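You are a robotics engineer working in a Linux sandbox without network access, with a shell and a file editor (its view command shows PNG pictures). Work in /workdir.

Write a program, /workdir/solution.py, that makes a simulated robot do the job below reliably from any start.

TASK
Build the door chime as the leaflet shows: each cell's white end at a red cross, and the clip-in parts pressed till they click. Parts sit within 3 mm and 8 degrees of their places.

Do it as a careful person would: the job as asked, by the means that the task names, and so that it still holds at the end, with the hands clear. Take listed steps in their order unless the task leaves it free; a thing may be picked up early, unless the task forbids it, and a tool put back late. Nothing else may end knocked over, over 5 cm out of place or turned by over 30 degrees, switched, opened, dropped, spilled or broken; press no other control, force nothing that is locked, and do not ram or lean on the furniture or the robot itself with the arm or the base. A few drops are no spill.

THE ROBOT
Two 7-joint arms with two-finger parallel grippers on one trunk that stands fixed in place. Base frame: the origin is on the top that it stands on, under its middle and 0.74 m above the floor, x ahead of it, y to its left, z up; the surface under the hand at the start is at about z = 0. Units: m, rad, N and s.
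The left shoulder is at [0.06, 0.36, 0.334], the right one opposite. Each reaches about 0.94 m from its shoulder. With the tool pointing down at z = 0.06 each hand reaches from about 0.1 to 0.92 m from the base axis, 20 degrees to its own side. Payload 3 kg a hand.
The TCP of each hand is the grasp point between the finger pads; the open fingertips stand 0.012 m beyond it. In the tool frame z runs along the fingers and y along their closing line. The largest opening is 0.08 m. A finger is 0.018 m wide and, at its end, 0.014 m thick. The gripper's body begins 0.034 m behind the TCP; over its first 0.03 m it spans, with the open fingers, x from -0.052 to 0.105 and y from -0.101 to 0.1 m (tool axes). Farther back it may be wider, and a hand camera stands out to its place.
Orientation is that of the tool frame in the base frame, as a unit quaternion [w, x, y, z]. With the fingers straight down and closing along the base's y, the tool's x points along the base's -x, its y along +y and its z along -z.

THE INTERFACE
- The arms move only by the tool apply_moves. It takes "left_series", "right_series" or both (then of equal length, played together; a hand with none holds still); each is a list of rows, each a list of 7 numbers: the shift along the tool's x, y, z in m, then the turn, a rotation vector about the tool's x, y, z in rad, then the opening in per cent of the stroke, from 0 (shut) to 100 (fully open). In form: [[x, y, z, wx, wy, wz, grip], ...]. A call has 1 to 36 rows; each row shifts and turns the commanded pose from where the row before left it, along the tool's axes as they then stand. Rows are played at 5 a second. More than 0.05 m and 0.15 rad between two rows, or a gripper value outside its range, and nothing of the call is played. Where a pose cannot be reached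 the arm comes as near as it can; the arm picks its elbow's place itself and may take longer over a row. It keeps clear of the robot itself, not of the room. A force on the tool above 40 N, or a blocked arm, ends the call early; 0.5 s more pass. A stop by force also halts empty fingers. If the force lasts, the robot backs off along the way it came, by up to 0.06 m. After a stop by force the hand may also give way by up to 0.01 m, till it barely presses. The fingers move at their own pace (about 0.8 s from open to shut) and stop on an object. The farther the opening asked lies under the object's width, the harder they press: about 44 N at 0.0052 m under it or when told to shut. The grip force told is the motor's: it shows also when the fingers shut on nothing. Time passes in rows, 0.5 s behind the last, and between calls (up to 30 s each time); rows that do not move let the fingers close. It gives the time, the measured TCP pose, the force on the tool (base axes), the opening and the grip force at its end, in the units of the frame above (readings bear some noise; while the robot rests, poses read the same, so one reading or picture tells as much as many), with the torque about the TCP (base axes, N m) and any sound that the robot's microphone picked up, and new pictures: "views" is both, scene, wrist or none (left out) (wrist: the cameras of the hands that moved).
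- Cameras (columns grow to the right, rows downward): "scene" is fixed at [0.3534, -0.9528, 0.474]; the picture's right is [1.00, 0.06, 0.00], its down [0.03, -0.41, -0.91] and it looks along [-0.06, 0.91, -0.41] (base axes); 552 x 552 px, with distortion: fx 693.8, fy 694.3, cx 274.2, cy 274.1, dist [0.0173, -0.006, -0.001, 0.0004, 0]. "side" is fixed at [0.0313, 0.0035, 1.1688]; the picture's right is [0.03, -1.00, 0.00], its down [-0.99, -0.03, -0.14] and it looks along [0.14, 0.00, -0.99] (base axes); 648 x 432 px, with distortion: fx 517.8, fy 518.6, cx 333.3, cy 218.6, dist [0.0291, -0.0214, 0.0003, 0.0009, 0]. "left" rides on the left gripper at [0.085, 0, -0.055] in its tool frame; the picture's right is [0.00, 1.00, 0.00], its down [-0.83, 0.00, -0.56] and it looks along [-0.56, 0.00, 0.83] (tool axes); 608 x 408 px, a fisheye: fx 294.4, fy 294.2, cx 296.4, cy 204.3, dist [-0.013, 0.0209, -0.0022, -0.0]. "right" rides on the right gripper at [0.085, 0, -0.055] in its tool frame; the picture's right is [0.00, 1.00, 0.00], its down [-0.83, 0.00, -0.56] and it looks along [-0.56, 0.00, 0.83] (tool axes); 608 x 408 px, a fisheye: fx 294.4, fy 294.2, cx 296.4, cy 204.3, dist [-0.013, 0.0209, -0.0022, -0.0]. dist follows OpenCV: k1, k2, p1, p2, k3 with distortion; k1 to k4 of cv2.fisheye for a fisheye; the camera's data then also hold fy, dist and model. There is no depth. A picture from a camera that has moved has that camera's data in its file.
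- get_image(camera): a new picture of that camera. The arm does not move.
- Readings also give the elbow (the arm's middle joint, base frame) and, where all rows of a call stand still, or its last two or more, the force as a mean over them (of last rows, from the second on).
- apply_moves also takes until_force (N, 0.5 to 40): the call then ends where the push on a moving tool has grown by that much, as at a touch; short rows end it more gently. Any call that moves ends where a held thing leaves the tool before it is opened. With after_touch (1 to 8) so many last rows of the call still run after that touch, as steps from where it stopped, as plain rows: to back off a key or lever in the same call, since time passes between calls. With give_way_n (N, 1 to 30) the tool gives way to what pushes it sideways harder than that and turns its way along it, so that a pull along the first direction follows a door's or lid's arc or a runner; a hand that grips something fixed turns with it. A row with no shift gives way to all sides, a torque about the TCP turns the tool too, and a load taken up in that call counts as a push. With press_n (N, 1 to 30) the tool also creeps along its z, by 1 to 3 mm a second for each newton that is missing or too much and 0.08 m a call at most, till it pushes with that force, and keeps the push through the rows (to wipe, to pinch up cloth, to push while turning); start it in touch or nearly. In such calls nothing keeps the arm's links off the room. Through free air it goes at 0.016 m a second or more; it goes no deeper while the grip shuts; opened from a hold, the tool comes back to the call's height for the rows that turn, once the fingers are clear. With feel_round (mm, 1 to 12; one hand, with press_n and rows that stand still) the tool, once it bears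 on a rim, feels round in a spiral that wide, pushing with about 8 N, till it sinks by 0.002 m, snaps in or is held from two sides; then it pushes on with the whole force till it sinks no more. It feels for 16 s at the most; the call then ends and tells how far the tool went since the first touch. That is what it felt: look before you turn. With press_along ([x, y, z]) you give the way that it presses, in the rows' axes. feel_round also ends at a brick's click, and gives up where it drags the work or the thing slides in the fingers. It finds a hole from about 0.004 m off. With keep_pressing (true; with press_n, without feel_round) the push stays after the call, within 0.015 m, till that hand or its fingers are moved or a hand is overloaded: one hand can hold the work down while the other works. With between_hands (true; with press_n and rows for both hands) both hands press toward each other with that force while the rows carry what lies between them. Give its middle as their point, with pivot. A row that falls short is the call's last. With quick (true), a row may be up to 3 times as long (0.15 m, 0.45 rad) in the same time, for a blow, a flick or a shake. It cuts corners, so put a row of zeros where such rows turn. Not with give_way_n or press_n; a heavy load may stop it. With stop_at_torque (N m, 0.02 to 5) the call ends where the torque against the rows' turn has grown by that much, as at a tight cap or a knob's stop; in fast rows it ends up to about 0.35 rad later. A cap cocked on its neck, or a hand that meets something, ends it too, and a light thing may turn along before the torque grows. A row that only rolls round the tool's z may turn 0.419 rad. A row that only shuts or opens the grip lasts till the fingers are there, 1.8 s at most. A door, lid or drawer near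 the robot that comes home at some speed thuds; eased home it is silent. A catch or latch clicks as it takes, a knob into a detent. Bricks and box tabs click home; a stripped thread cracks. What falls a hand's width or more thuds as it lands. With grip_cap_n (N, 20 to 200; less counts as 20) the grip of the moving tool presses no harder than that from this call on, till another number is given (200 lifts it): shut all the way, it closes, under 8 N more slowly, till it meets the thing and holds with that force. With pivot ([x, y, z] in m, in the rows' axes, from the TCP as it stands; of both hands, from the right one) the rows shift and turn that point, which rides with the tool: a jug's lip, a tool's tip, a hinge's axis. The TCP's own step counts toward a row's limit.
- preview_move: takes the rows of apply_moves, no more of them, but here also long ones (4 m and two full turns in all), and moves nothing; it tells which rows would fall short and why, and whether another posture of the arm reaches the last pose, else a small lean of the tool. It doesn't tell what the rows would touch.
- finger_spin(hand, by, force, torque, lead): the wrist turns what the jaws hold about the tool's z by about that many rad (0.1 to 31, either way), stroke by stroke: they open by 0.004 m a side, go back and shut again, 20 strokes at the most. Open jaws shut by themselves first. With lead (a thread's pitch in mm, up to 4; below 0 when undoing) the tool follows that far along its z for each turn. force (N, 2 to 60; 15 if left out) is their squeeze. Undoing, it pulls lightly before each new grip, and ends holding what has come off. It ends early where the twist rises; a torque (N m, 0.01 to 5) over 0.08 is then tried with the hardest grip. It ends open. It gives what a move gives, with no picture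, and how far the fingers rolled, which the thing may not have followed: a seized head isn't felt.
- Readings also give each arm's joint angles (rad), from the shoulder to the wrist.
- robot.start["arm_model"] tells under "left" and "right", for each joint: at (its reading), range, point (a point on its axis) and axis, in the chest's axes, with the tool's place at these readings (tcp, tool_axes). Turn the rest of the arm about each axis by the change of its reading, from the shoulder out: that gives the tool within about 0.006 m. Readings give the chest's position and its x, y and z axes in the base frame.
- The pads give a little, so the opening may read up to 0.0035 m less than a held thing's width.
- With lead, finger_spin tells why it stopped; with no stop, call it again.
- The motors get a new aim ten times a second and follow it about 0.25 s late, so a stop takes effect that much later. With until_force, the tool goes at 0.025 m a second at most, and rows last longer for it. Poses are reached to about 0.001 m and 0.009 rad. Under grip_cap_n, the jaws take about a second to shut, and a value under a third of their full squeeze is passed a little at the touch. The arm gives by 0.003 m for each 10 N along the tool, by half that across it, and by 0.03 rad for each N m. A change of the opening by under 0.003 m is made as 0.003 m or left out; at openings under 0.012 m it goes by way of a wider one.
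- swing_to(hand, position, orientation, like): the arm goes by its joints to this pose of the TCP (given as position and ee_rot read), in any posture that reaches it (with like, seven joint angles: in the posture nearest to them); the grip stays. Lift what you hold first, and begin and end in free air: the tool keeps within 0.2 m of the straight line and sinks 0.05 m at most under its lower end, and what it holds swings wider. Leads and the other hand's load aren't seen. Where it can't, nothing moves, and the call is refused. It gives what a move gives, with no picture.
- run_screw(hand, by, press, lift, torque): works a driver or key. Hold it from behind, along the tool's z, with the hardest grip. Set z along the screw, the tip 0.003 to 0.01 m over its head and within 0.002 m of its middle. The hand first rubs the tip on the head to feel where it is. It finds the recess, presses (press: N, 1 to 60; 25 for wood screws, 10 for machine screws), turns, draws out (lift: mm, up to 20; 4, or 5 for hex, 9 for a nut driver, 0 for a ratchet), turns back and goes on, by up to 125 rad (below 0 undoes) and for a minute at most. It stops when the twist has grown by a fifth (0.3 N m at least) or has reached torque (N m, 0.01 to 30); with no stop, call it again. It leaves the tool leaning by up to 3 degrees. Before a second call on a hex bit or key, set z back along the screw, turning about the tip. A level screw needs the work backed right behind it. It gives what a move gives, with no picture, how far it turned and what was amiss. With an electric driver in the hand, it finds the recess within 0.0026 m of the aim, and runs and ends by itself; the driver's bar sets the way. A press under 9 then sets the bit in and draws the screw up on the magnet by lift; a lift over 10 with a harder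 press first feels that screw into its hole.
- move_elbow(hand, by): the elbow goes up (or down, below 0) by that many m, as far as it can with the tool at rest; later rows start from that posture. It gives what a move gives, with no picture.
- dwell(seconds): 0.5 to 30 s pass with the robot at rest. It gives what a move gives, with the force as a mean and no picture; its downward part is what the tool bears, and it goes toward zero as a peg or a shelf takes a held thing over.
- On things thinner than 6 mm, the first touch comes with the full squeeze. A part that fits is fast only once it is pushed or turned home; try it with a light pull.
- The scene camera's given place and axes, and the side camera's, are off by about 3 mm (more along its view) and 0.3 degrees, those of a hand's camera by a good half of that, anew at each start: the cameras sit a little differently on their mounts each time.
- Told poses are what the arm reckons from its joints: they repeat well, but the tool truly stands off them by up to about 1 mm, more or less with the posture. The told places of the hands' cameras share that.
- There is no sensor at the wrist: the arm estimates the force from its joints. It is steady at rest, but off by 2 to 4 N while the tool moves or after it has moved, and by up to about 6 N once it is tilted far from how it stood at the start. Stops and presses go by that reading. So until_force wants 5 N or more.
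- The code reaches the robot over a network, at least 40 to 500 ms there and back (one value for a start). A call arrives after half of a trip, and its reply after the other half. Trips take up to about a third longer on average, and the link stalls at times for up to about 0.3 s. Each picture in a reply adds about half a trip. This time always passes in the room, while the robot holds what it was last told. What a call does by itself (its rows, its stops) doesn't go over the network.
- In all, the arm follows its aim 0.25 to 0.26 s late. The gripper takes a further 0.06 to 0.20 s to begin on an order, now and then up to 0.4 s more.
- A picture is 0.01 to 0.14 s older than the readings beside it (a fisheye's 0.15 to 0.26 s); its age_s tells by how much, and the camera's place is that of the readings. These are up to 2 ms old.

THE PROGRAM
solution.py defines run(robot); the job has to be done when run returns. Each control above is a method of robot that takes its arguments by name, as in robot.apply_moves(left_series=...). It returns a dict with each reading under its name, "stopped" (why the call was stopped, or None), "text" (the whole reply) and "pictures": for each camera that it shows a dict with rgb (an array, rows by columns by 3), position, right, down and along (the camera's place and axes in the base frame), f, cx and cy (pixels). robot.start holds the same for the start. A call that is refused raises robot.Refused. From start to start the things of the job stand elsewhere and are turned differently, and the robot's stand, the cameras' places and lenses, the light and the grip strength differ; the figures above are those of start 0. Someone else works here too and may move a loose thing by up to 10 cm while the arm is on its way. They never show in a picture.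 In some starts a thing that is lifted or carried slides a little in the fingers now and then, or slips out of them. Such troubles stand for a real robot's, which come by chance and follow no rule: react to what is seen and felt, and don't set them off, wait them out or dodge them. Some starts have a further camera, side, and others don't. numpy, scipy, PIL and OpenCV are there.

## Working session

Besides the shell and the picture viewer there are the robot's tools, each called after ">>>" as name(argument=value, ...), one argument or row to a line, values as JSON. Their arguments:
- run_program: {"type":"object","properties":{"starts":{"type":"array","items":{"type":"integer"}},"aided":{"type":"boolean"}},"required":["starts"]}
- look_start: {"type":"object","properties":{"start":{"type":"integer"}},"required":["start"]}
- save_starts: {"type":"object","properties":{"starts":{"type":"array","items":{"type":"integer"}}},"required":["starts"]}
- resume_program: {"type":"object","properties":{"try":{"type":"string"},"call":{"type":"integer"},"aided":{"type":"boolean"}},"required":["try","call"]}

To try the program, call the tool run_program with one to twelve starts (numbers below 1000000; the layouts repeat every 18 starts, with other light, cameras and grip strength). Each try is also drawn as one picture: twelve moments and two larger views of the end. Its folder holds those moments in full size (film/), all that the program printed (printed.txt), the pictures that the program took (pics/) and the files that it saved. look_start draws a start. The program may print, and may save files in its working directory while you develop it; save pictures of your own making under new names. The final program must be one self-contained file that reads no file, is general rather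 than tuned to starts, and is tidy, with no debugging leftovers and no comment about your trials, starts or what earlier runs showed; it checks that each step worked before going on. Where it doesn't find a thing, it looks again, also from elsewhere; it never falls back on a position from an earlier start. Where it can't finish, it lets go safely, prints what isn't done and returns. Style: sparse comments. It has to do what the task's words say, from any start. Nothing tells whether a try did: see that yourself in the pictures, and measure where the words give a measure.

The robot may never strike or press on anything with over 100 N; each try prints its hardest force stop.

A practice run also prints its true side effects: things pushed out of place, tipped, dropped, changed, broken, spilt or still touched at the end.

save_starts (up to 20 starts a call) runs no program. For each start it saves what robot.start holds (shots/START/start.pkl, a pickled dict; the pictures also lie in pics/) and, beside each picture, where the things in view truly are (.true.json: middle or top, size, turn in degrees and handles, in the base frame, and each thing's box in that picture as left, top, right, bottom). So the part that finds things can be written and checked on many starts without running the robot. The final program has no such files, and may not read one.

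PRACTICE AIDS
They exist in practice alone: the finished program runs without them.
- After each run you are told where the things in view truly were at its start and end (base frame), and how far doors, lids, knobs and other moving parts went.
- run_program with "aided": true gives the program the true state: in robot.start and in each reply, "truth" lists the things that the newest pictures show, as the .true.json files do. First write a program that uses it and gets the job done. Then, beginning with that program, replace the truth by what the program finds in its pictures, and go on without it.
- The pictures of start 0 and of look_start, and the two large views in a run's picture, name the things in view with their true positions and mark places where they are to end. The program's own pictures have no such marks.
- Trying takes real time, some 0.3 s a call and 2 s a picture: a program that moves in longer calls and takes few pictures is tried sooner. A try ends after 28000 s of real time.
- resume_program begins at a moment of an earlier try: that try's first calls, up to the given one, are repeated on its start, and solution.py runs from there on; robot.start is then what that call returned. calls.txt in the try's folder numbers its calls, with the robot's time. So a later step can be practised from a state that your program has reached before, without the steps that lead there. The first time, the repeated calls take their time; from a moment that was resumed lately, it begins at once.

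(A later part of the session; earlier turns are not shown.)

>>> run_program(
  starts=[3],
  aided=true,
)

```text
start 3: the program ran to its end; ended at 166 s after 90 calls; force stops 0; side effects: none; picture: runs/008_start3/film.png
truly, at the start (base frame, m): long tone bar middle [0.45, 0.305, 0.019], turned -90.0 degrees; short tone bar middle [0.5, 0.305, 0.019], turned -90.0 degrees; chime cell middle [0.472, -0.197, 0.017], turned 180.0 degrees; chime cell middle [0.472, -0.283, 0.017], turned 180.0 degrees; bar mount middle [0.127, 0.261, 0.008], turned -29.0 degrees; bar mount middle [0.491, 0.091, 0.008], turned -169.0 degrees; bar mount middle [0.253, 0.226, 0.008], turned 150.0 degrees; bar mount middle [0.491, 0.181, 0.008], turned 109.0 degrees; long resonator middle [0.516, 0.013, 0.01], turned 173.0 degrees; short resonator middle [0.387, 0.312, 0.01], turned 122.0 degrees; striker coil middle [0.379, -0.423, 0.012], turned -95.0 degrees; striker coil middle [0.295, -0.282, 0.012], turned 150.0 degrees; terminal block middle [0.376, -0.36, 0.007], turned -102.0 degrees; cell strap middle [0.309, -0.184, 0.006], turned -89.0 degrees; door chime leaflet middle [0.696, 0.052, 0.133], turned -90.0 degrees; chime back plate middle [0.345, 0.02, 0.022], turned -90.0 degrees
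truly, at the end (base frame, m): long tone bar middle [0.45, 0.305, 0.019], turned -90.0 degrees; short tone bar middle [0.5, 0.305, 0.019], turned -90.0 degrees; chime cell middle [0.472, -0.197, 0.017], turned 180.0 degrees; chime cell middle [0.472, -0.283, 0.017], turned 180.0 degrees; bar mount middle [0.127, 0.261, 0.008], turned -29.0 degrees; bar mount middle [0.491, 0.091, 0.008], turned -169.0 degrees; bar mount middle [0.253, 0.226, 0.008], turned 150.0 degrees; bar mount middle [0.491, 0.181, 0.008], turned 109.0 degrees; long resonator middle [0.516, 0.013, 0.01], turned 173.0 degrees; short resonator middle [0.387, 0.312, 0.01], turned 122.0 degrees; striker coil middle [0.344, 0.1, 0.024], turned -90.0 degrees; striker coil middle [0.237, -0.26, 0.012], turned 148.0 degrees; terminal block middle [0.376, -0.36, 0.007], turned -102.0 degrees; cell strap middle [0.309, -0.184, 0.006], turned -89.0 degrees; chime back plate middle [0.345, 0.021, 0.022], turned -90.0 degrees
lock': 137.3, 'truth': [{'name': 'long tone bar', 'centre': [0.45, 0.305, 0.019], 'size': [0.2, 0.003, 0.026], 'yaw': -90.0, 'tilt': 0, 'foot_top_z': [0.006, 0.032]}, {'name': 'short tone bar', 'centre': [0.5, 0.305, 0.019], 'size': [0.17, 0.003, 0.026], 'yaw': -90.0, 'tilt': 0, 'foot_top_z': [0.006, 0.032]}, {'name': 'chime cell', 'centre': [0.472, -0.197, 0.017], 'size': [0.026, 0.026, 0.05], 'yaw': 180.0, 'tilt': 90, 'foot_top_z': [0.002, 0.031]}, {'name': 'chime cell', 'centre': [0.472, -0.283, 0.017], 'size': [0.026, 0.026, 0.05], 'yaw': 180.0, 'tilt': 90, 'foot_top_z': [0.002, 0.031]}, {'name': 'bar mount', 'centre': [0.127, 0.261, 0.008], 'size': [0.016, 0.018, 0.023], 'yaw': -29.0, 'tilt': 90, 'foot_top_z': [0.0, 0.016]}, {'name': 'bar mount', 'centre': [0.491, 0.091, 0.008], 'size':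 [0.016, 0.018, 0.023], 'yaw': -169.0, 'tilt': 90, 'foot_top_z': [0.0, 0.016]}, {'name': 'bar mount', 'centre': [0.253, 0.226, 0.008], 'size': [0.016, 0.018, 0.023], 'yaw': 150.0, 'tilt': 90, 'foot_top_z': [0.0, 0.016]}, {'name': 'bar mount', 'centre': [0.491, 0.181, 0.008], 'size': [0.016, 0.018, 0.023], 'yaw': 109.0, 'tilt': 90, 'foot_top_z': [0.0, 0.016]}, {'name': 'long resonator', 'centre': [0.516, 0.013, 0.01], 'size': [0.084, 0.02, 0.034], 'yaw': 173.0, 'tilt': 90, 'foot_top_z': [0.0, 0.02]}, {'name': 'short resonator', 'centre': [0.387, 0.312, 0.01], 'size': [0.062, 0.02, 0.034], 'yaw': 122.0, 'tilt': 90, 'foot_top_z': [0.0, 0.02]}, {'name': 'striker coil', 'centre': [0.344, 0.1, 0.024], 'size': [0.024, 0.084, 0.033], 'yaw': -90.0, 'tilt': 0, 'foot_top_z': [0.007, 0.04]}, {'name': 'striker coil', 'centre': [0.295, -0.282, 0.012], 'size': [0.024, 0.084, 0.033], 'yaw': 150.0, 'tilt': 90, 'foot_top_z': [0.0, 0.024]}, {'name': 'terminal block', 'centre': [0.376, -0.36, 0.007], 'size': [0.014, 0.048, 0.022], 'yaw': -102.0, 'tilt': 90, 'foot_top_z': [0.0, 0.014]}, {'name': 'cell strap', 'centre': [0.309, -0.184, 0.006], 'size': [0.018, 0.064, 0.012], 'yaw': -89.0, 'tilt': 0, 'foot_top_z': [0.0, 0.012]}, {'name': 'chime back plate', 'centre': [0.345, 0.021, 0.022], 'size': [0.24, 0.184, 0.041], 'yaw': -90.0, 'tilt': 0, 'foot_top_z': [0.002, 0.043]}, {'name': 'door chime leaflet', 'centre': [0.696, 0.052, 0.133], 'size': [0.42, 0.193, 0.265], 'yaw': -90.0, 'tilt': 0, 'foot_top_z': [0.0, 0.265]}]}
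   [v013]
coil [ 0.29 -0.28  0.01]
   [v014]
 up [1. 0. 0.] move right [ 0.47 -0.53  0.01] [1. 0. 0.] False t 34 clock 150.9
   [v015]
TROUBLE the fingers did not get the coil
```

```bash
cd /workdir; sed -i "s/'pictures', 'arm_model'))/'pictures', 'arm_model', 'truth'))/" exp/common.py; sed -e "s/, 'truth.*//" runs/008_start3/printed.txt | cut -c1-220; tail -22 runs/008_start3/calls.txt | cut -c1-200
```

```text
   [v000]
   [v001]
   [v002]
mount [ 0.42 -0.11 -1.27 -0.05 -0.15  0.02] plate [344.52  19.61   6.8 ]
   [v003]
   [v004]
   [v005]
mount [-1.51 -0.41  0.21  0.15 -0.13  0.02] plate [345.95  19.86   6.8 ]
coil [ 0.38 -0.42  0.01]
   [v006]
 up [1. 0. 0.] move right [ 0.46 -0.52  0.  ] [0. 0. 1.] False t 31 clock 65.1
   [v007]
   picked p [ 377.6 -437.1   75.6] F [-1.1  1.6  0.6] w 51.4 {'stopped': None, 'clock': 79.4
   [v008]
   hold [ 0.37 -0.14 -0.23  0.27 -0.55 -0.24] 0.91
   [v009]
 up [0. 0. 1.] move right [0.35 0.1  0.01] [0. 0. 1.] True t 131 clock 94.5
   [v010]
   picked p [ 459.8 -518.7   75.3] F [ 0.4 -0.2 -0.2] w 21.8 {'stopped': None, 'clock': 106.9
   [v011]
   plate [ 0.07  0.25  0.91 -0.13 -0.04  0.  ] 0.81
   hold [ 0.88 -0.21  0.42  0.11 -0.09 -0.06] 0.87
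   [v012]
   plate [-0.39 -0.16 -0.73 -0.05 -0.03 -0.08] 0.76
   hold [ 0.18 -0.03 -0.09  0.09  0.06 -0.01] 0.86
   goal [344.53  98.87  31.05]
   hover p [345.2  99.   45.4] F [-0.5  0.4  0.1] w 21.8 {'stopped': None, 'clock': 124.2
   touch p [344.6  99.3  34.6] F [-1.  -0.6 -0.6] w 21.8 {'stopped': "stopped in row 7 (right hand): the force on the tool changed by as much as was asked; the commanded pose now lies on the row's line, as far along as t
   dz 2.4 p [344.4  99.4  33.5] F [-0.5  0.4  0.4] w 21.8 {'stopped': None, 'clock': 127.5
   dz 1.9 p [344.5  99.5  33. ] F [0.  1.  1.7] w 21.8 {'stopped': None, 'clock': 128.8
   dz 1.6 p [344.8  99.7  32.7] F [-0.6  0.3  5.4] w 21.8 {'stopped': None, 'clock': 130.0
   dz 1.6 p [344.8  99.8  32.7] F [-1.4 -1.4  8.1] w 21.8 {'stopped': None, 'clock': 131.2
   dz 1.5 p [344.8  99.8  32.6] F [-2.8 -3.4 13.1] w 21.8 {'stopped': None, 'clock': 132.4
   dz 0.7 p [344.5  99.4  31.8] F [-2.5 -4.2 13.2] w 21.8 {'stopped': None, 'clock': 133.7, 'heard': 'snap'
   dz 0.7 p [344.5  99.4  31.8] F [-3.6 -6.  18. ] w 21.8 {'stopped': None, 'clock': 134.9
   dz 0.6 p [344.6  99.5  31.7] F [-4.2 -7.  20.6] w 21.8 {'stopped': None, 'clock': 136.1
   eased p [344.6  99.4  31.8] F [-0.7 -1.3  5.8] w 21.7 {'stopped': None, 'clock': 137.3
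   [v013]
coil [ 0.29 -0.28  0.01]
   [v014]
 up [1. 0. 0.] move right [ 0.47 -0.53  0.01] [1. 0. 0.] False t 34 clock 150.9
   [v015]
TROUBLE the fingers did not get the coil
69 134.9 s apply_moves
70 136.1 s apply_moves
71 137.3 s apply_moves
72 138.8 s apply_moves
73 140.2 s apply_moves
74 140.3 s get_image
75 142.9 s apply_moves
76 144.7 s swing_to
77 146.4 s swing_to
78 148.1 s swing_to
79 149.9 s swing_to
80 150.9 s apply_moves
81 151.1 s get_image
82 154.1 s apply_moves
83 156.1 s swing_to
84 158.1 s swing_to
85 160.0 s swing_to
86 161.0 s apply_moves
87 161.1 s get_image
88 162.1 s apply_moves
89 164.7 s apply_moves
90 166.3 s apply_moves
```

View /workdir/runs/008_start3/film.png

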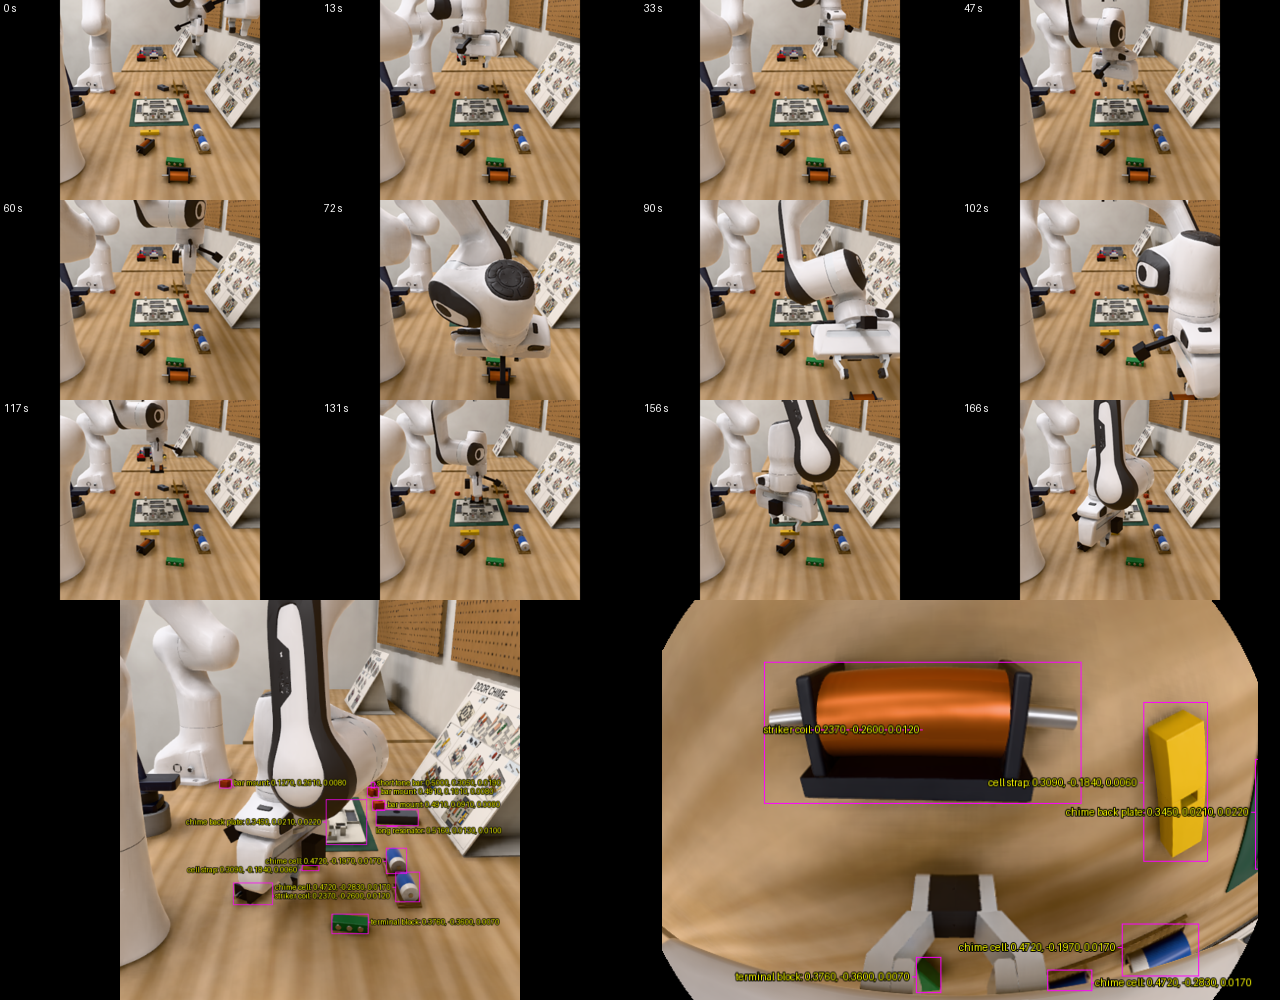

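```bash
cd /workdir; python - <<'E'
s=open('src/h_bench.py').read()
s+='''
    def missing(self):
        """The kinds of which fewer parts are known than the chime has."""
        known = [part.kind for part in self.loose + [arm.held for arm in self.arms if arm.held]] + [kind for kind, _ in self.seated]
        return [kind for kind, count in KIT.items() if known.count(kind) < count]

    def gone(self, view, part, paints):
        points = apply(part.pose, part.kind.centre + part.kind.body * (np.indices((5, 5, 5)).reshape(3, -1).T - 2) / 3)
        sights, pixels = points - view.pose[:3, 3], view.project(points)
        depth, behind, _ = view.render(unit(sights), self.scene(part))
        seen = view.covers(pixels) & (behind != UNKNOWN) & (depth > np.linalg.norm(sights, axis=1))
        columns, rows = np.round(pixels[seen]).astype(int).T
        return seen.mean() > 0.7 and np.linalg.norm(sights[0]) < 0.45 and np.mean(paints[rows, columns] == behind[seen]) > 0.85

    def recognise(self, views, paint, place, without=None):
        """The part of that paint which explains the views best, or None."""
        options = [(identify(views, kind, place, self.scene(without), floor), kind) for kind in KIT if kind.paint == paint
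                   for floor in ((TRAY_FLOOR, 0.0) if kind is CELL else (0.0,))]
        options = [option for option in options if option[0] and option[0].good()]
        return max(options, key=lambda option: option[0].worth, default=(None, None))

    def notice(self, view, kinds=None):
        """Forgets the parts that a view shows to be gone, and adds those that it shows anew."""
        paints, expected = paint_map(view, self.scene())
        self.loose = [part for part in self.loose if part.kind in BARS or not self.gone(view, part, paints)]
        for kind in kinds or self.missing():
            for place in [] if kind in BARS else blobs(view, kind, paints, expected):
                if all(np.linalg.norm((part.centre - place)[:2]) > part.kind.shape.radius for part in self.loose):
                    sighting, found = self.recognise([view], kind.paint, place)
                    if sighting:
                        self.loose.append(Part(found, sighting.pose, 6 * MM))
'''
open('src/h_bench.py','w').write(s)
s=open('src/b_models.py').read()
s=s.replace("PLATE = plate_shape()","BARS = (SHORT_BAR, LONG_BAR)\nPLATE = plate_shape()")
s+="KIT = collections.Counter(kind for kind, _ in STEPS)\n"
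open('src/b_models.py','w').write(s)
s=open('src/a_geom.py').read()
s=s.replace("import functools","import collections\nimport functools")
open('src/a_geom.py','w').write(s)
s=open('src/j_work.py').read()
s=s.replace('''                    return arm, arm.snap()
''','''                    view = arm.snap()
                    self.notice(view)
                    return view
''').replace("views, [arm])[1])","views, [arm]))").replace("unlike=views)[1])","unlike=views))")
s=s.replace('''            floor = TRAY_FLOOR if part.kind is CELL else 0.0
            sighting = identify(views, part.kind, part.centre, self.scene(part), floor)
            if sighting and sighting.good():
                part.pose, part.doubt = sighting.pose, 1 * MM
''','''            if part not in self.loose:
                break
            sighting, kind = self.recognise(views, part.kind.paint, part.centre, part)
            if sighting:
                part.kind, part.pose, part.doubt = kind, sighting.pose, 1 * MM
''')
open('src/j_work.py','w').write(s)
E
cat > exp/e2.py <<'E'


def seat(b, arm, move):
    part = arm.held
    b.go(arm, move.pose @ move.grip.pose, RISE)
    over = 0.026 if part.kind is CELL else 0.016
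    arm.feel(shifted(b.plate @ move.seat @ inverse(part.in_hand), over * EZ))
    for _ in range(1):
        view = arm.snap()
        plate, q = fit([view], PLATE, b.plate, b.scene()[1:], NEARLY_STILL, (4, 2))
        print('   plate', step_between(b.plate, plate) * [1e3, 1e3, 1e3, 57, 57, 57], round(q, 2))
        b.plate = plate
        b.check_hold(arm, view)
        goal = b.plate @ move.seat @ inverse(part.in_hand)
        arm.glide(line(arm.pose, shifted(goal, over * EZ)))
    def tell(w):
        print('   ', w, 'd', (arm.pose[:3, 3] - goal[:3, 3]) * 1e3, 'F', arm.force, 'w %.1f' % (arm.width * 1e3), arm.last.get('heard'), (arm.last['stopped'] or '')[:60])
    tell('hover')
    arm.feel(shifted(goal, -0.004 * EZ), 6, 0.002)
    tell('touch')
    for force in (10, 15, 20, 26):
        if arm.last.get('heard'): break
        arm.feel(shifted(arm.pose, -0.014 * EZ), force, 0.001)
        tell('press %d' % force)
    b.let_go(arm, move.grip.width + 0.005)
    tell('open')
    b.seated.append((part.kind, move.seat))
    arm.shift(0.06 * EZ)
    view = arm.snap()
    plate, q = fit([view], PLATE, b.plate, b.scene()[1:], NEARLY_STILL, (4, 2)); b.plate = plate
    pose, q = fit([view], part.kind.shape, plate @ move.seat, [t for t in b.scene() if not np.allclose(t[1], plate @ move.seat)], ASKEW)
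    print('   seated', step_between(plate @ move.seat, pose) * [1e3, 1e3, 1e3, 57, 57, 57], round(q, 2))


def run(robot):
    b = B[0] = Builder(robot)
    from_truth(b, TRUTH)
    for arm in b.arms:
        b.tune(arm)
        print('mount', step_between(CAMERA, arm.mount) * [1e3, 1e3, 1e3, 57, 57, 57], 'plate', b.plate[:3, 3] * 1e3)
    for kind, place in STEPS[:12]:
        t0 = time.process_time()
        for _ in range(7):
            part = [p for p in b.loose if p.kind is kind][-1]
            print(kind.name, part.centre)
            try:
                b.inspect(part)
                move = Planner(b, part, place).move()
                print(' up', up_axis(part.pose), 'move', move.arm.side, move.pose[:3, 3], up_axis(move.pose), move.seat is not None, 'cpu', round(time.process_time() - t0), 'clock', move.arm.last['clock'])
                b.pick(move.arm, part, move.grip)
                if move.seat is None:
                    b.put(move.arm, move)
                else:
                    seat(b, move.arm, move)
                    break
            except Trouble as e:
                print('TROUBLE', e)
                for arm in b.arms:
                    if arm.held: return
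                    if not arm.parked():
                        arm.open_to(min(arm.width + 0.01, 0.08)); arm.shift(0.06 * EZ)
                b.look(part.centre, ((0.3, 20),))
E
cat > x.py <<'E'
from dev import *
import pickle,time,cProfile,pstats
from truth import things
src=open('exp/common.py').read(); exec(src[src.index('KN ='):src.index('_count =')]); exec(src[src.index('def from_truth'):])
class R: start=pickle.load(open('shots/3/start.pkl','rb'))
b=Builder(R); from_truth(b,things(3))
for p in b.loose: p.doubt=.001
def go():
  for kind,place in STEPS[:12]:
    part=[p for p in b.loose if p.kind is kind][0]
    while True:
        t=time.time(); P=Planner(b,part,place); m=P.move(); print(kind.name,m.arm.side,m.pose[:3,3],up_axis(m.pose),len(P.reached),round(time.time()-t,1))
        part.pose=m.pose
        if m.seat is not None: b.loose.remove(part); b.seated.append((kind,m.seat)); break
cProfile.run('go()','/tmp/prof'); pstats.Stats('/tmp/prof').sort_stats('cumtime').print_stats(14)
E
python x.py | cut -c1-150
```

```text
coil right [ 0.46 -0.5   0.  ] [0. 0. 1.] 7 1.9
coil right [0.34 0.1  0.01] [0. 0. 1.] 5 0.2
coil right [ 0.48 -0.48  0.  ] [0. 0. 1.] 11 0.2
coil right [0.34 0.05 0.01] [0. 0. 1.] 5 0.2
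terminal block right [ 0.48 -0.46  0.  ] [0. 0. 1.] 8 1.2
terminal block right [0.34 0.   0.01] [0. 0. 1.] 5 0.1
cell left [ 0.37 -0.06  0.01] [0. 0. 1.] 2 0.1
cell left [ 0.32 -0.06  0.01] [0. 0. 1.] 2 0.1
strap left [ 0.34 -0.06  0.03] [0. 0. 1.] 2 0.1
long resonator right [ 0.48 -0.48  0.04] [1. 0. 0.] 11 1.4
long resonator right [ 0.48 -0.46  0.  ] [0. 0. 1.] 7 0.2
long resonator right [0.27 0.02 0.01] [0. 0. 1.] 5 0.1
short resonator left [0.43 0.55 0.03] [1. 0. 0.] 15 0.7
short resonator left [0.44 0.56 0.  ] [0. 0. 1.] 5 0.2
short resonator left [0.42 0.02 0.01] [0. 0. 1.] 2 0.1Traceback (most recent call last):
  File "/workdir/x.py", line 15, in <module>
    cProfile.run('go()','/tmp/prof'); pstats.Stats('/tmp/prof').sort_stats('cumtime').print_stats(14)
    ~~~~~~~~~~~~^^^^^^^^^^^^^^^^^^^^
    return _pyprofile._Utils(Profile).run(statement, filename, sort)
           ~~~~~~~~~~~~~~~~~~~~~~~~~~~~~~^^^^^^^^^^^^^^^^^^^^^^^^^^^
    prof.run(statement)
    ~~~~~~~~^^^^^^^^^^^
    return self.runctx(cmd, dict, dict)
           ~~~~~~~~~~~^^^^^^^^^^^^^^^^^
    exec(cmd, globals, locals)
    ~~~~^^^^^^^^^^^^^^^^^^^^^^
  File "<string>", line 1, in <module>
  File "/workdir/x.py", line 12, in go
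    t=time.time(); P=Planner(b,part,place); m=P.move(); print(kind.name,m.arm.side,m.pose[:3,3],up_axis(m.pose),len(P.reached),round(time.time()-t,1))
                                              ~~~~~~^^
  File "/tmp/S.py", line 1204, in move
    raise Trouble(f"no way to take the {self.kind.name} where it lies")
S.Trouble: no way to take the bar mount where it lies
```

```bash
cd /workdir; cat > x.py <<'E'
from dev import *
P=frame((0,0,PLATE_TOP))
built=Boxes.around(PLATE.bounds,P)
for kind,seat in STEPS:
    out=[]
    for g in seat_grips(kind):
        for tw in kind.twins[:1]:
            tool=P@seat@tw@g.pose
            out.append([round(1e3*hand_boxes(g.width+o*MM).carried(tool[None]).gaps(built).min(),1) for o in (0,4)])
    print(kind.name,seat[:3,3]*1e3,np.array(out).tolist())
    built=built+Boxes.around(kind.shape.bounds,P@seat)
E
python x.py
```

```text
coil [-79.   0.   0.] [[5.7, 5.7], [5.7, 5.7]]
coil [-27.   0.   0.] [[5.7, 4.7], [5.7, 4.7]]
terminal block [19.  0.  0.] [[2.2, 2.2], [2.2, 2.2]]
cell [83. 21.  0.] [[1.7, 1.7], [1.7, 1.7]]
cell [ 83. -21.   0.] [[1.7, 1.7], [1.7, 1.7]]
strap [83.  0. 27.] [[2.2, 3.3], [2.2, 3.3]]
long resonator [  0. -77.   0.] [[7.7, 7.7], [7.7, 7.7]]
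short resonator [ 0. 77.  0.] [[7.7, 7.7], [7.7, 7.7]]
bar mount [ 55.2 -50.    0. ] [[2.7, 2.7], [2.7, 2.7], [2.0, 2.0], [2.0, 2.0], [0.9, 0.9], [0.9, 0.9], [0.0, 0.0], [0.0, 0.0], [-0.3, -0.3], [-0.3, -0.3]]
bar mount [-55.2 -50.    0. ] [[-1.5, -1.5], [-1.5, -1.5], [1.5, 1.5], [1.5, 1.5], [-3.4, -4.5], [-3.4, -4.5], [0.0, 0.0], [0.0, 0.0], [-3.4, -5.2], [-3.4, -5.2]]
bar mount [46.9 50.   0. ] [[2.7, 2.7], [2.7, 2.7], [0.9, 0.9], [0.9, 0.9], [2.0, 2.0], [2.0, 2.0], [-0.3, -0.3], [-0.3, -0.3], [0.0, 0.0], [0.0, 0.0]]
bar mount [-46.9  50.    0. ] [[-1.5, -1.5], [-1.5, -1.5], [-4.5, -4.5], [-4.5, -4.5], [1.5, 1.5], [1.5, 1.5], [-5.2, -5.2], [-5.2, -5.2], [0.0, 0.0], [0.0, 0.0]]
long tone bar [  0. -50.  11.] [[1.3, -0.7], [1.3, -0.7]]
short tone bar [ 0. 50. 11.] [[1.3, -0.7], [1.3, -0.7]]
```

```bash
cd /workdir; cat > x.py <<'E'
from dev import *
from truth import things
import glob
L=[]
for s in range(18):
    for t in things(s):
        c=np.array(t['centre'][:2])
        for y in (.36,-.36):
            d=c-[.06,y]
            if np.linalg.norm(d)<0.17: L.append((round(np.linalg.norm(d),3),s,t['name'],d.round(3).tolist()))
        if np.linalg.norm(c)<0.17: L.append((round(np.linalg.norm(c),3),s,t['name'],'post',c.tolist()))
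for l in sorted(L)[:16]: print(l)
ims=[]
for f in ['runs/006_start3/p039_mount.pkl','runs/006_start3/p046_post.pkl','runs/006_start3/p047_post.pkl','runs/006_start3/p048_post.pkl']:
    v=View(pic(f),.08,CAMERA); im=np.ascontiguousarray(v.image.clip(0,255).astype(np.uint8))
    a=np.linspace(0,2*np.pi,90)
    for y in (.36,-.36):
        for r,z,c in ((.08,0,(255,0,0)),(.1,0,(0,0,255)),(.06,.14,(0,200,0))):
            for p in v.project(np.c_[.06+r*np.cos(a),y+r*np.sin(a),a*0+z]): cv2.circle(im,(int(p[0]),int(p[1])),1,c,-1)
    ims.append(im)
save('v/a.png',grid(ims,2))
E
python x.py
```

```text
(np.float64(0.113), 10, 'bar mount', 'post', [0.093, 0.065])
(np.float64(0.12), 3, 'bar mount', [0.067, -0.099])
(np.float64(0.131), 8, 'striker coil', [0.072, -0.109])
(np.float64(0.133), 0, 'short resonator', [0.053, -0.122])
(np.float64(0.138), 16, 'bar mount', [0.085, -0.109])
(np.float64(0.145), 0, 'terminal block', [0.088, 0.115])
(np.float64(0.145), 2, 'short resonator', [0.086, -0.117])
(np.float64(0.155), 0, 'bar mount', [0.147, -0.05])
(np.float64(0.155), 4, 'striker coil', [0.155, -0.01])
(np.float64(0.16), 17, 'cell strap', [0.147, 0.064])
(np.float64(0.162), 4, 'bar mount', [0.161, -0.015])
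(np.float64(0.165), 17, 'bar mount', 'post', [0.165, 0.006])
(np.float64(0.168), 2, 'bar mount', 'post', [0.119, -0.118])
(np.float64(0.169), 6, 'long resonator', [0.169, 0.001])
```

View /workdir/v/a.png

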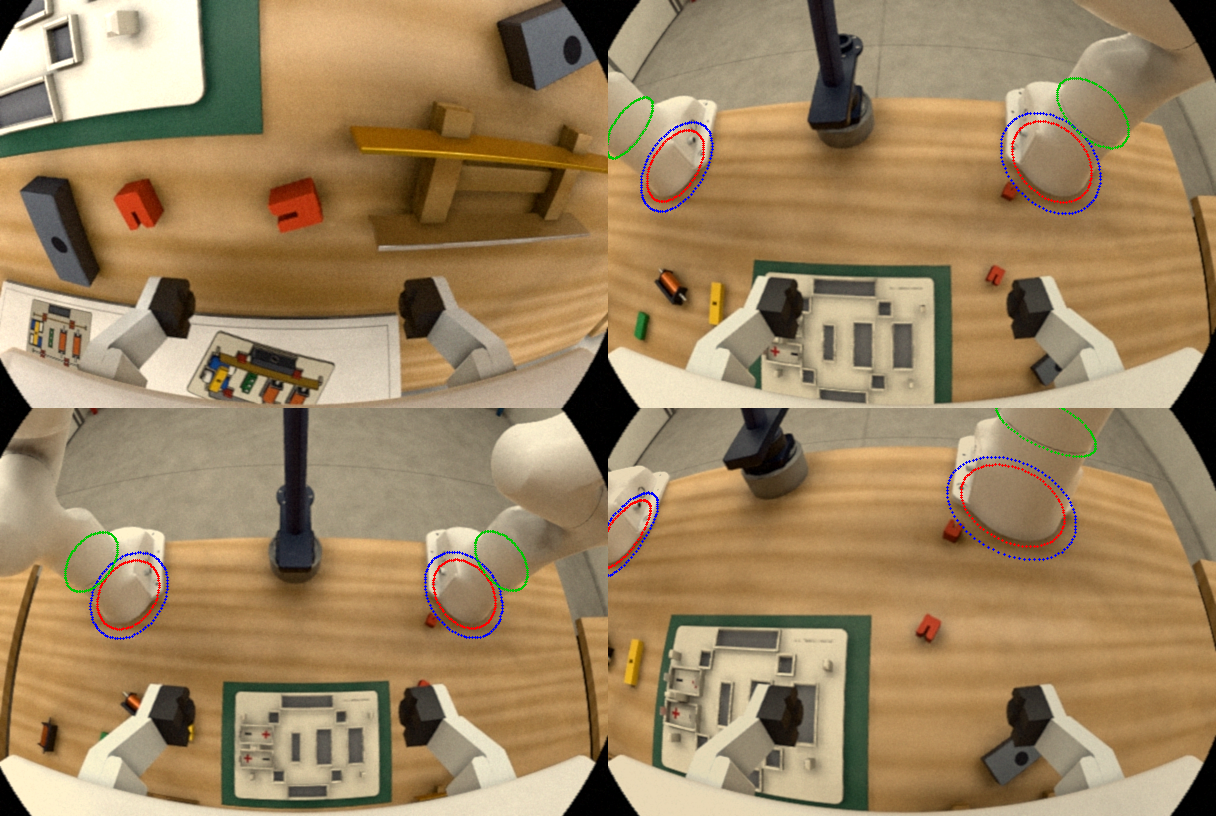

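```bash
cd /workdir; python - <<'E'
s=open('src/e_room.py').read()
old=s[s.index("TRUNK = "):s.index("def spheres")]
new='''

def column(place, radius, height):
    spoke = Boxes.around([((-radius, -0.414 * radius, 0), (radius, 0.414 * radius, height))])
    return spoke.carried(np.array([frame(place, yawed(yaw)) for yaw in np.radians([0, 45, 90, 135])]))


TRUNK = Boxes.around([((-0.15, -0.033, 0.06), (0.07, 0.033, 0.11)), ((-0.025, -0.025, 0), (0.025, 0.025, 1.2))]
                     + [((-0.1, y - 0.095, 0), (0.075, y + 0.095, 0.06)) for y in (0.36, -0.36)])
TRUNK = sum([column((0.06, y, 0), *size) for y in (0.36, -0.36) for size in ((0.078, 0.06), (0.066, 0.14))], TRUNK + column((0, 0, 0), 0.047, 0.07))


'''
s=s.replace(old,new)
open('src/e_room.py','w').write(s)
s=open('exp/common.py').read()
s=s.replace("yaw = t['yaw'] + (90 if k is CELL else 0)","yaw = t['yaw'] + (90 if k is CELL else 0)")
open('exp/common.py','w').write(s)
E
cat > plan_test.py <<'E'
from dev import *
import pickle,time,sys
from truth import things
src=open('exp/common.py').read(); exec(src[src.index('KN ='):src.index('_count =')]); exec(src[src.index('def from_truth'):])
OFF={MOUNT:180,COIL:0,TERMINAL:0,SHORT_RESONATOR:270,LONG_RESONATOR:270}
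def make(s):
    class R: start=pickle.load(open(f'shots/{s}/start.pkl','rb'))
    T=things(s)
    if not any('back plate' in t['name'] for t in T):
        bar=[t for t in T if t['name']=='long tone bar'][0]['centre']; T.append(dict(name='chime back plate',centre=[bar[0]-.105,bar[1]-.285,0],yaw=-90))
    b=Builder(R); from_truth(b,T)
    for p,t in zip(b.loose,[t for t in T if t['name'] in KN]):
        p.doubt=.003
        if p.kind in OFF:
            q=p.kind.resting(p.kind.rests[0],0,t['centre']); y=np.arctan2(q[1,2],q[0,2])
            p.pose=p.kind.resting(p.kind.rests[0],(t['yaw']+OFF[p.kind])*DEG-y,t['centre'])
    return b
if __name__=='__main__':
  for s in map(int,sys.argv[1:]):
    b=make(s); out=[]; t=time.time()
    for kind,place in STEPS:
        ps=[p for p in b.loose if p.kind is kind]
        if not ps: out.append('?'); continue
        part=ps[0]; o=''
        while True:
            try: m=Planner(b,part,place).move()
            except Trouble: o+='X(%s %s)'%(kind.name,part.centre); b.loose.remove(part); break
            o+=m.arm.side[0]; part.pose=m.pose
            if m.seat is not None: b.loose.remove(part); b.seated.append((kind,m.seat)); break
        out.append(o)
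    print(s,' '.join(out),round(time.time()-t))
E
(python plan_test.py 0 1 2 3 4 5 6 7 8 & python plan_test.py 9 10 11 12 13 14 15 16 17; wait) | sed 's/X(long tone bar[^)]*)/X/;s/X(short tone bar[^)]*)/X/'
```

```text
Still running in the background as job /tmp/bash_jobs.1000/65f6868ba2e9 (pid 2753).
```

```bash
cat /tmp/bash_jobs.1000/65f6868ba2e9/stdout /tmp/bash_jobs.1000/65f6868ba2e9/stderr; kill -- -$(cat /tmp/bash_jobs.1000/65f6868ba2e9/pid); env | grep -i -E "thread|PYTHON"
```

```text
PYTHONDONTWRITEBYTECODE=1
```

```bash
cd /workdir; python - <<'E'
s=open('src/i_plan.py').read()
s=s.replace('''        if key not in self.reached:
''','''        if len(self.reached) > 1500:
            raise Trouble(f"no way found for the {self.kind.name}")
        if key not in self.reached:
''')
s=s.replace("self.reaches(arm, plate @ seat @ grip.pose, grip.width + 4 * MM, 0.5 * MM)","self.reaches(arm, shifted(plate @ seat @ grip.pose, self.kind.let_go * EZ), grip.width + 4 * MM, 0.5 * MM)")
open('src/i_plan.py','w').write(s)
s=open('src/b_models.py').read()
s=s.replace("seat_grip, reversible=True):","seat_grip, reversible=True, let_go=0.0):").replace("        self.twins =","        self.let_go = let_go * MM\n        self.twins =")
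s=s.replace("(EZ, EY), (1, 30))","(EZ, EY), (1, 30), let_go=6)")
open('src/b_models.py','w').write(s)
E
export OMP_NUM_THREADS=1 OPENBLAS_NUM_THREADS=1; (timeout 500 python -u plan_test.py 0 1 2 3 4 5 6 7 8 & timeout 500 python -u plan_test.py 9 10 11 12 13 14 15 16 17; wait)
```

```text
9 rr rr X(terminal block [ 0.5  -0.1   0.01]) r r r rll ll lll lll lll lr r r 8
0 rrr rr X(terminal block [ 0.15 -0.24  0.01]) r r r X(long resonator [0.43 0.04 0.01]) rrr lll lll lll lll r r 11
1 rrl lrl ll l l l lll ll lll X(bar mount [0.42 0.39 0.01]) lrl ll l l 3
2 rrr rr rrr r r r rlr rrr lrr rrr lll llr r r 3
3 rr ll rr l l l rrr lll X(bar mount [0.13 0.26 0.01]) lll rrl lll l l 3
4 rr ll rr l l rr lll lll lll lll lll rrl l l 4
5 rll rr X(terminal block [ 0.53 -0.1   0.01]) l l l lll ll lrl ll lll lll l l 2
6 rrr rr X(terminal block [ 0.47 -0.08  0.01]) l l rr rlll X(short resonator [0.34 0.3  0.01]) lll lll ll lll l l 4
10 rrr rrr rrr l l l X(long resonator [0.53 0.3  0.01]) lll rrr lll X(bar mount [0.09 0.07 0.01]) lll l l 21
7 rrr rr rrr r r r rlr ll ll ll ll ll r r 2
11 rrr rrr rrr r r r lll lll llr lr lll lll r r 3
8 rrr rr rrr r r r rrll ll rrr rll lll rrr r r 4
12 rr rr rrr r r r llll ll lll lll lll lll r r 4
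13 rr rrr rrr r r r lll lll ll lll lll X(bar mount [0.59 0.15 0.01]) r r 4
14 rr rr lrr l l rr lll lll lll ll ll ll l l 4
15 rrr rrr X(terminal block [ 0.4  -0.28  0.01]) l l r lll lll lll lll X(bar mount [0.66 0.25 0.01]) lll l l 4
16 lll rrr X(terminal block [ 0.44 -0.15  0.01]) r r r lll rrr lll lll lll rll r r 5
17 rr rrr rrr r r lr lll lll lll lrr rrr lll r r 4
```

```bash
cd /workdir; cat > x.py <<'E'
from plan_test import *
cases=[(9,.5,-.1),(0,.15,-.24),(0,.43,.04),(1,.42,.39),(3,.13,.26),(5,.53,-.1),(6,.47,-.08),(6,.34,.3),(10,.53,.3),(10,.09,.07),(13,.59,.15),(15,.4,-.28),(15,.66,.25),(16,.44,-.15)]
def top(boxes,im,c,col,k=1200):
    for ce,ax,h in zip(boxes.centres,boxes.axes,boxes.halves):
        P=ce+(np.array(list(itertools.product((-1,1),repeat=3)))*h)@ax
        q=np.c_[-(P[:,1]-c[1]),-(P[:,0]-c[0])]*k+170
        cv2.polylines(im,[cv2.convexHull(q.astype(np.int32))],True,col,1)
ims=[]
for s,x,y in cases:
    b=make(s); part=min(b.loose,key=lambda p:np.linalg.norm(p.centre[:2]-[x,y]))
    order=[k for k,_ in STEPS]; b.loose=[p for p in b.loose if p is part or order.index(p.kind)>=order.index(part.kind)]
    im=np.full((340,340,3),255,np.uint8); r=b.room(b.arms[0],part,True)
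    top(r.detail,im,part.centre,(0,0,0)); top(Boxes.around(part.kind.shape.bounds,part.pose),im,part.centre,(255,0,0))
    up=up_axis(part.pose); res=[]
    for g in table_grips(part.kind,tuple(up),tuple(up)):
        tool=part.pose@g.pose; h=hand_boxes(g.opening); gp=h.carried(tool[None]).gaps(r.detail).min()
        res.append((round(gp*1e3),[len(entries(b.room(a,part,True),tool,RISE,h)) for a in b.arms] if gp>0 else ''))
    print(s,part.kind.name,sorted(res,key=lambda r:-r[0])[:6])
    cv2.putText(im,f'{s} {part.kind.name}',(5,15),0,.5,(0,0,255)); ims.append(im)
save('v/a.png',grid(ims,5))
E
python x.py
```

```text
9 terminal block [(1, [16, 5]), (-2, ''), (-2, ''), (-5, ''), (-11, ''), (-11, '')]
0 terminal block [(-35, ''), (-35, ''), (-38, ''), (-38, ''), (-39, ''), (-40, '')]
0 long resonator [(-16, ''), (-16, ''), (-20, ''), (-20, ''), (-22, ''), (-22, '')]
1 bar mount [(1, [12, 0]), (1, [14, 0]), (0, [16, 2]), (0, [13, 0]), (0, [16, 3]), (0, [11, 1])]
3 bar mount [(12, [0, 0]), (-2, ''), (-3, ''), (-11, ''), (-18, ''), (-30, '')]
5 terminal block [(-11, ''), (-11, ''), (-11, ''), (-11, ''), (-13, ''), (-13, '')]
6 terminal block [(-6, ''), (-8, ''), (-13, ''), (-13, ''), (-26, ''), (-26, '')]
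6 short resonator [(-2, ''), (-3, ''), (-3, ''), (-3, ''), (-3, ''), (-3, '')]
10 long resonator [(32, [13, 0]), (32, [12, 0]), (30, [11, 0]), (27, [11, 0]), (17, [8, 0]), (16, [10, 0])]
10 bar mount [(1, [12, 7]), (-1, ''), (-4, ''), (-17, ''), (-21, ''), (-32, '')]
13 bar mount [(-6, ''), (-6, ''), (-8, ''), (-15, ''), (-19, ''), (-21, '')]
15 terminal block [(0, ''), (0, ''), (0, ''), (0, ''), (0, [0, 15]), (0, [0, 16])]
15 bar mount [(-5, ''), (-5, ''), (-8, ''), (-8, ''), (-15, ''), (-16, '')]
16 terminal block [(1, [2, 9]), (1, [5, 6]), (1, [5, 8]), (1, [8, 4]), (0, [4, 15]), (-2, '')]
```

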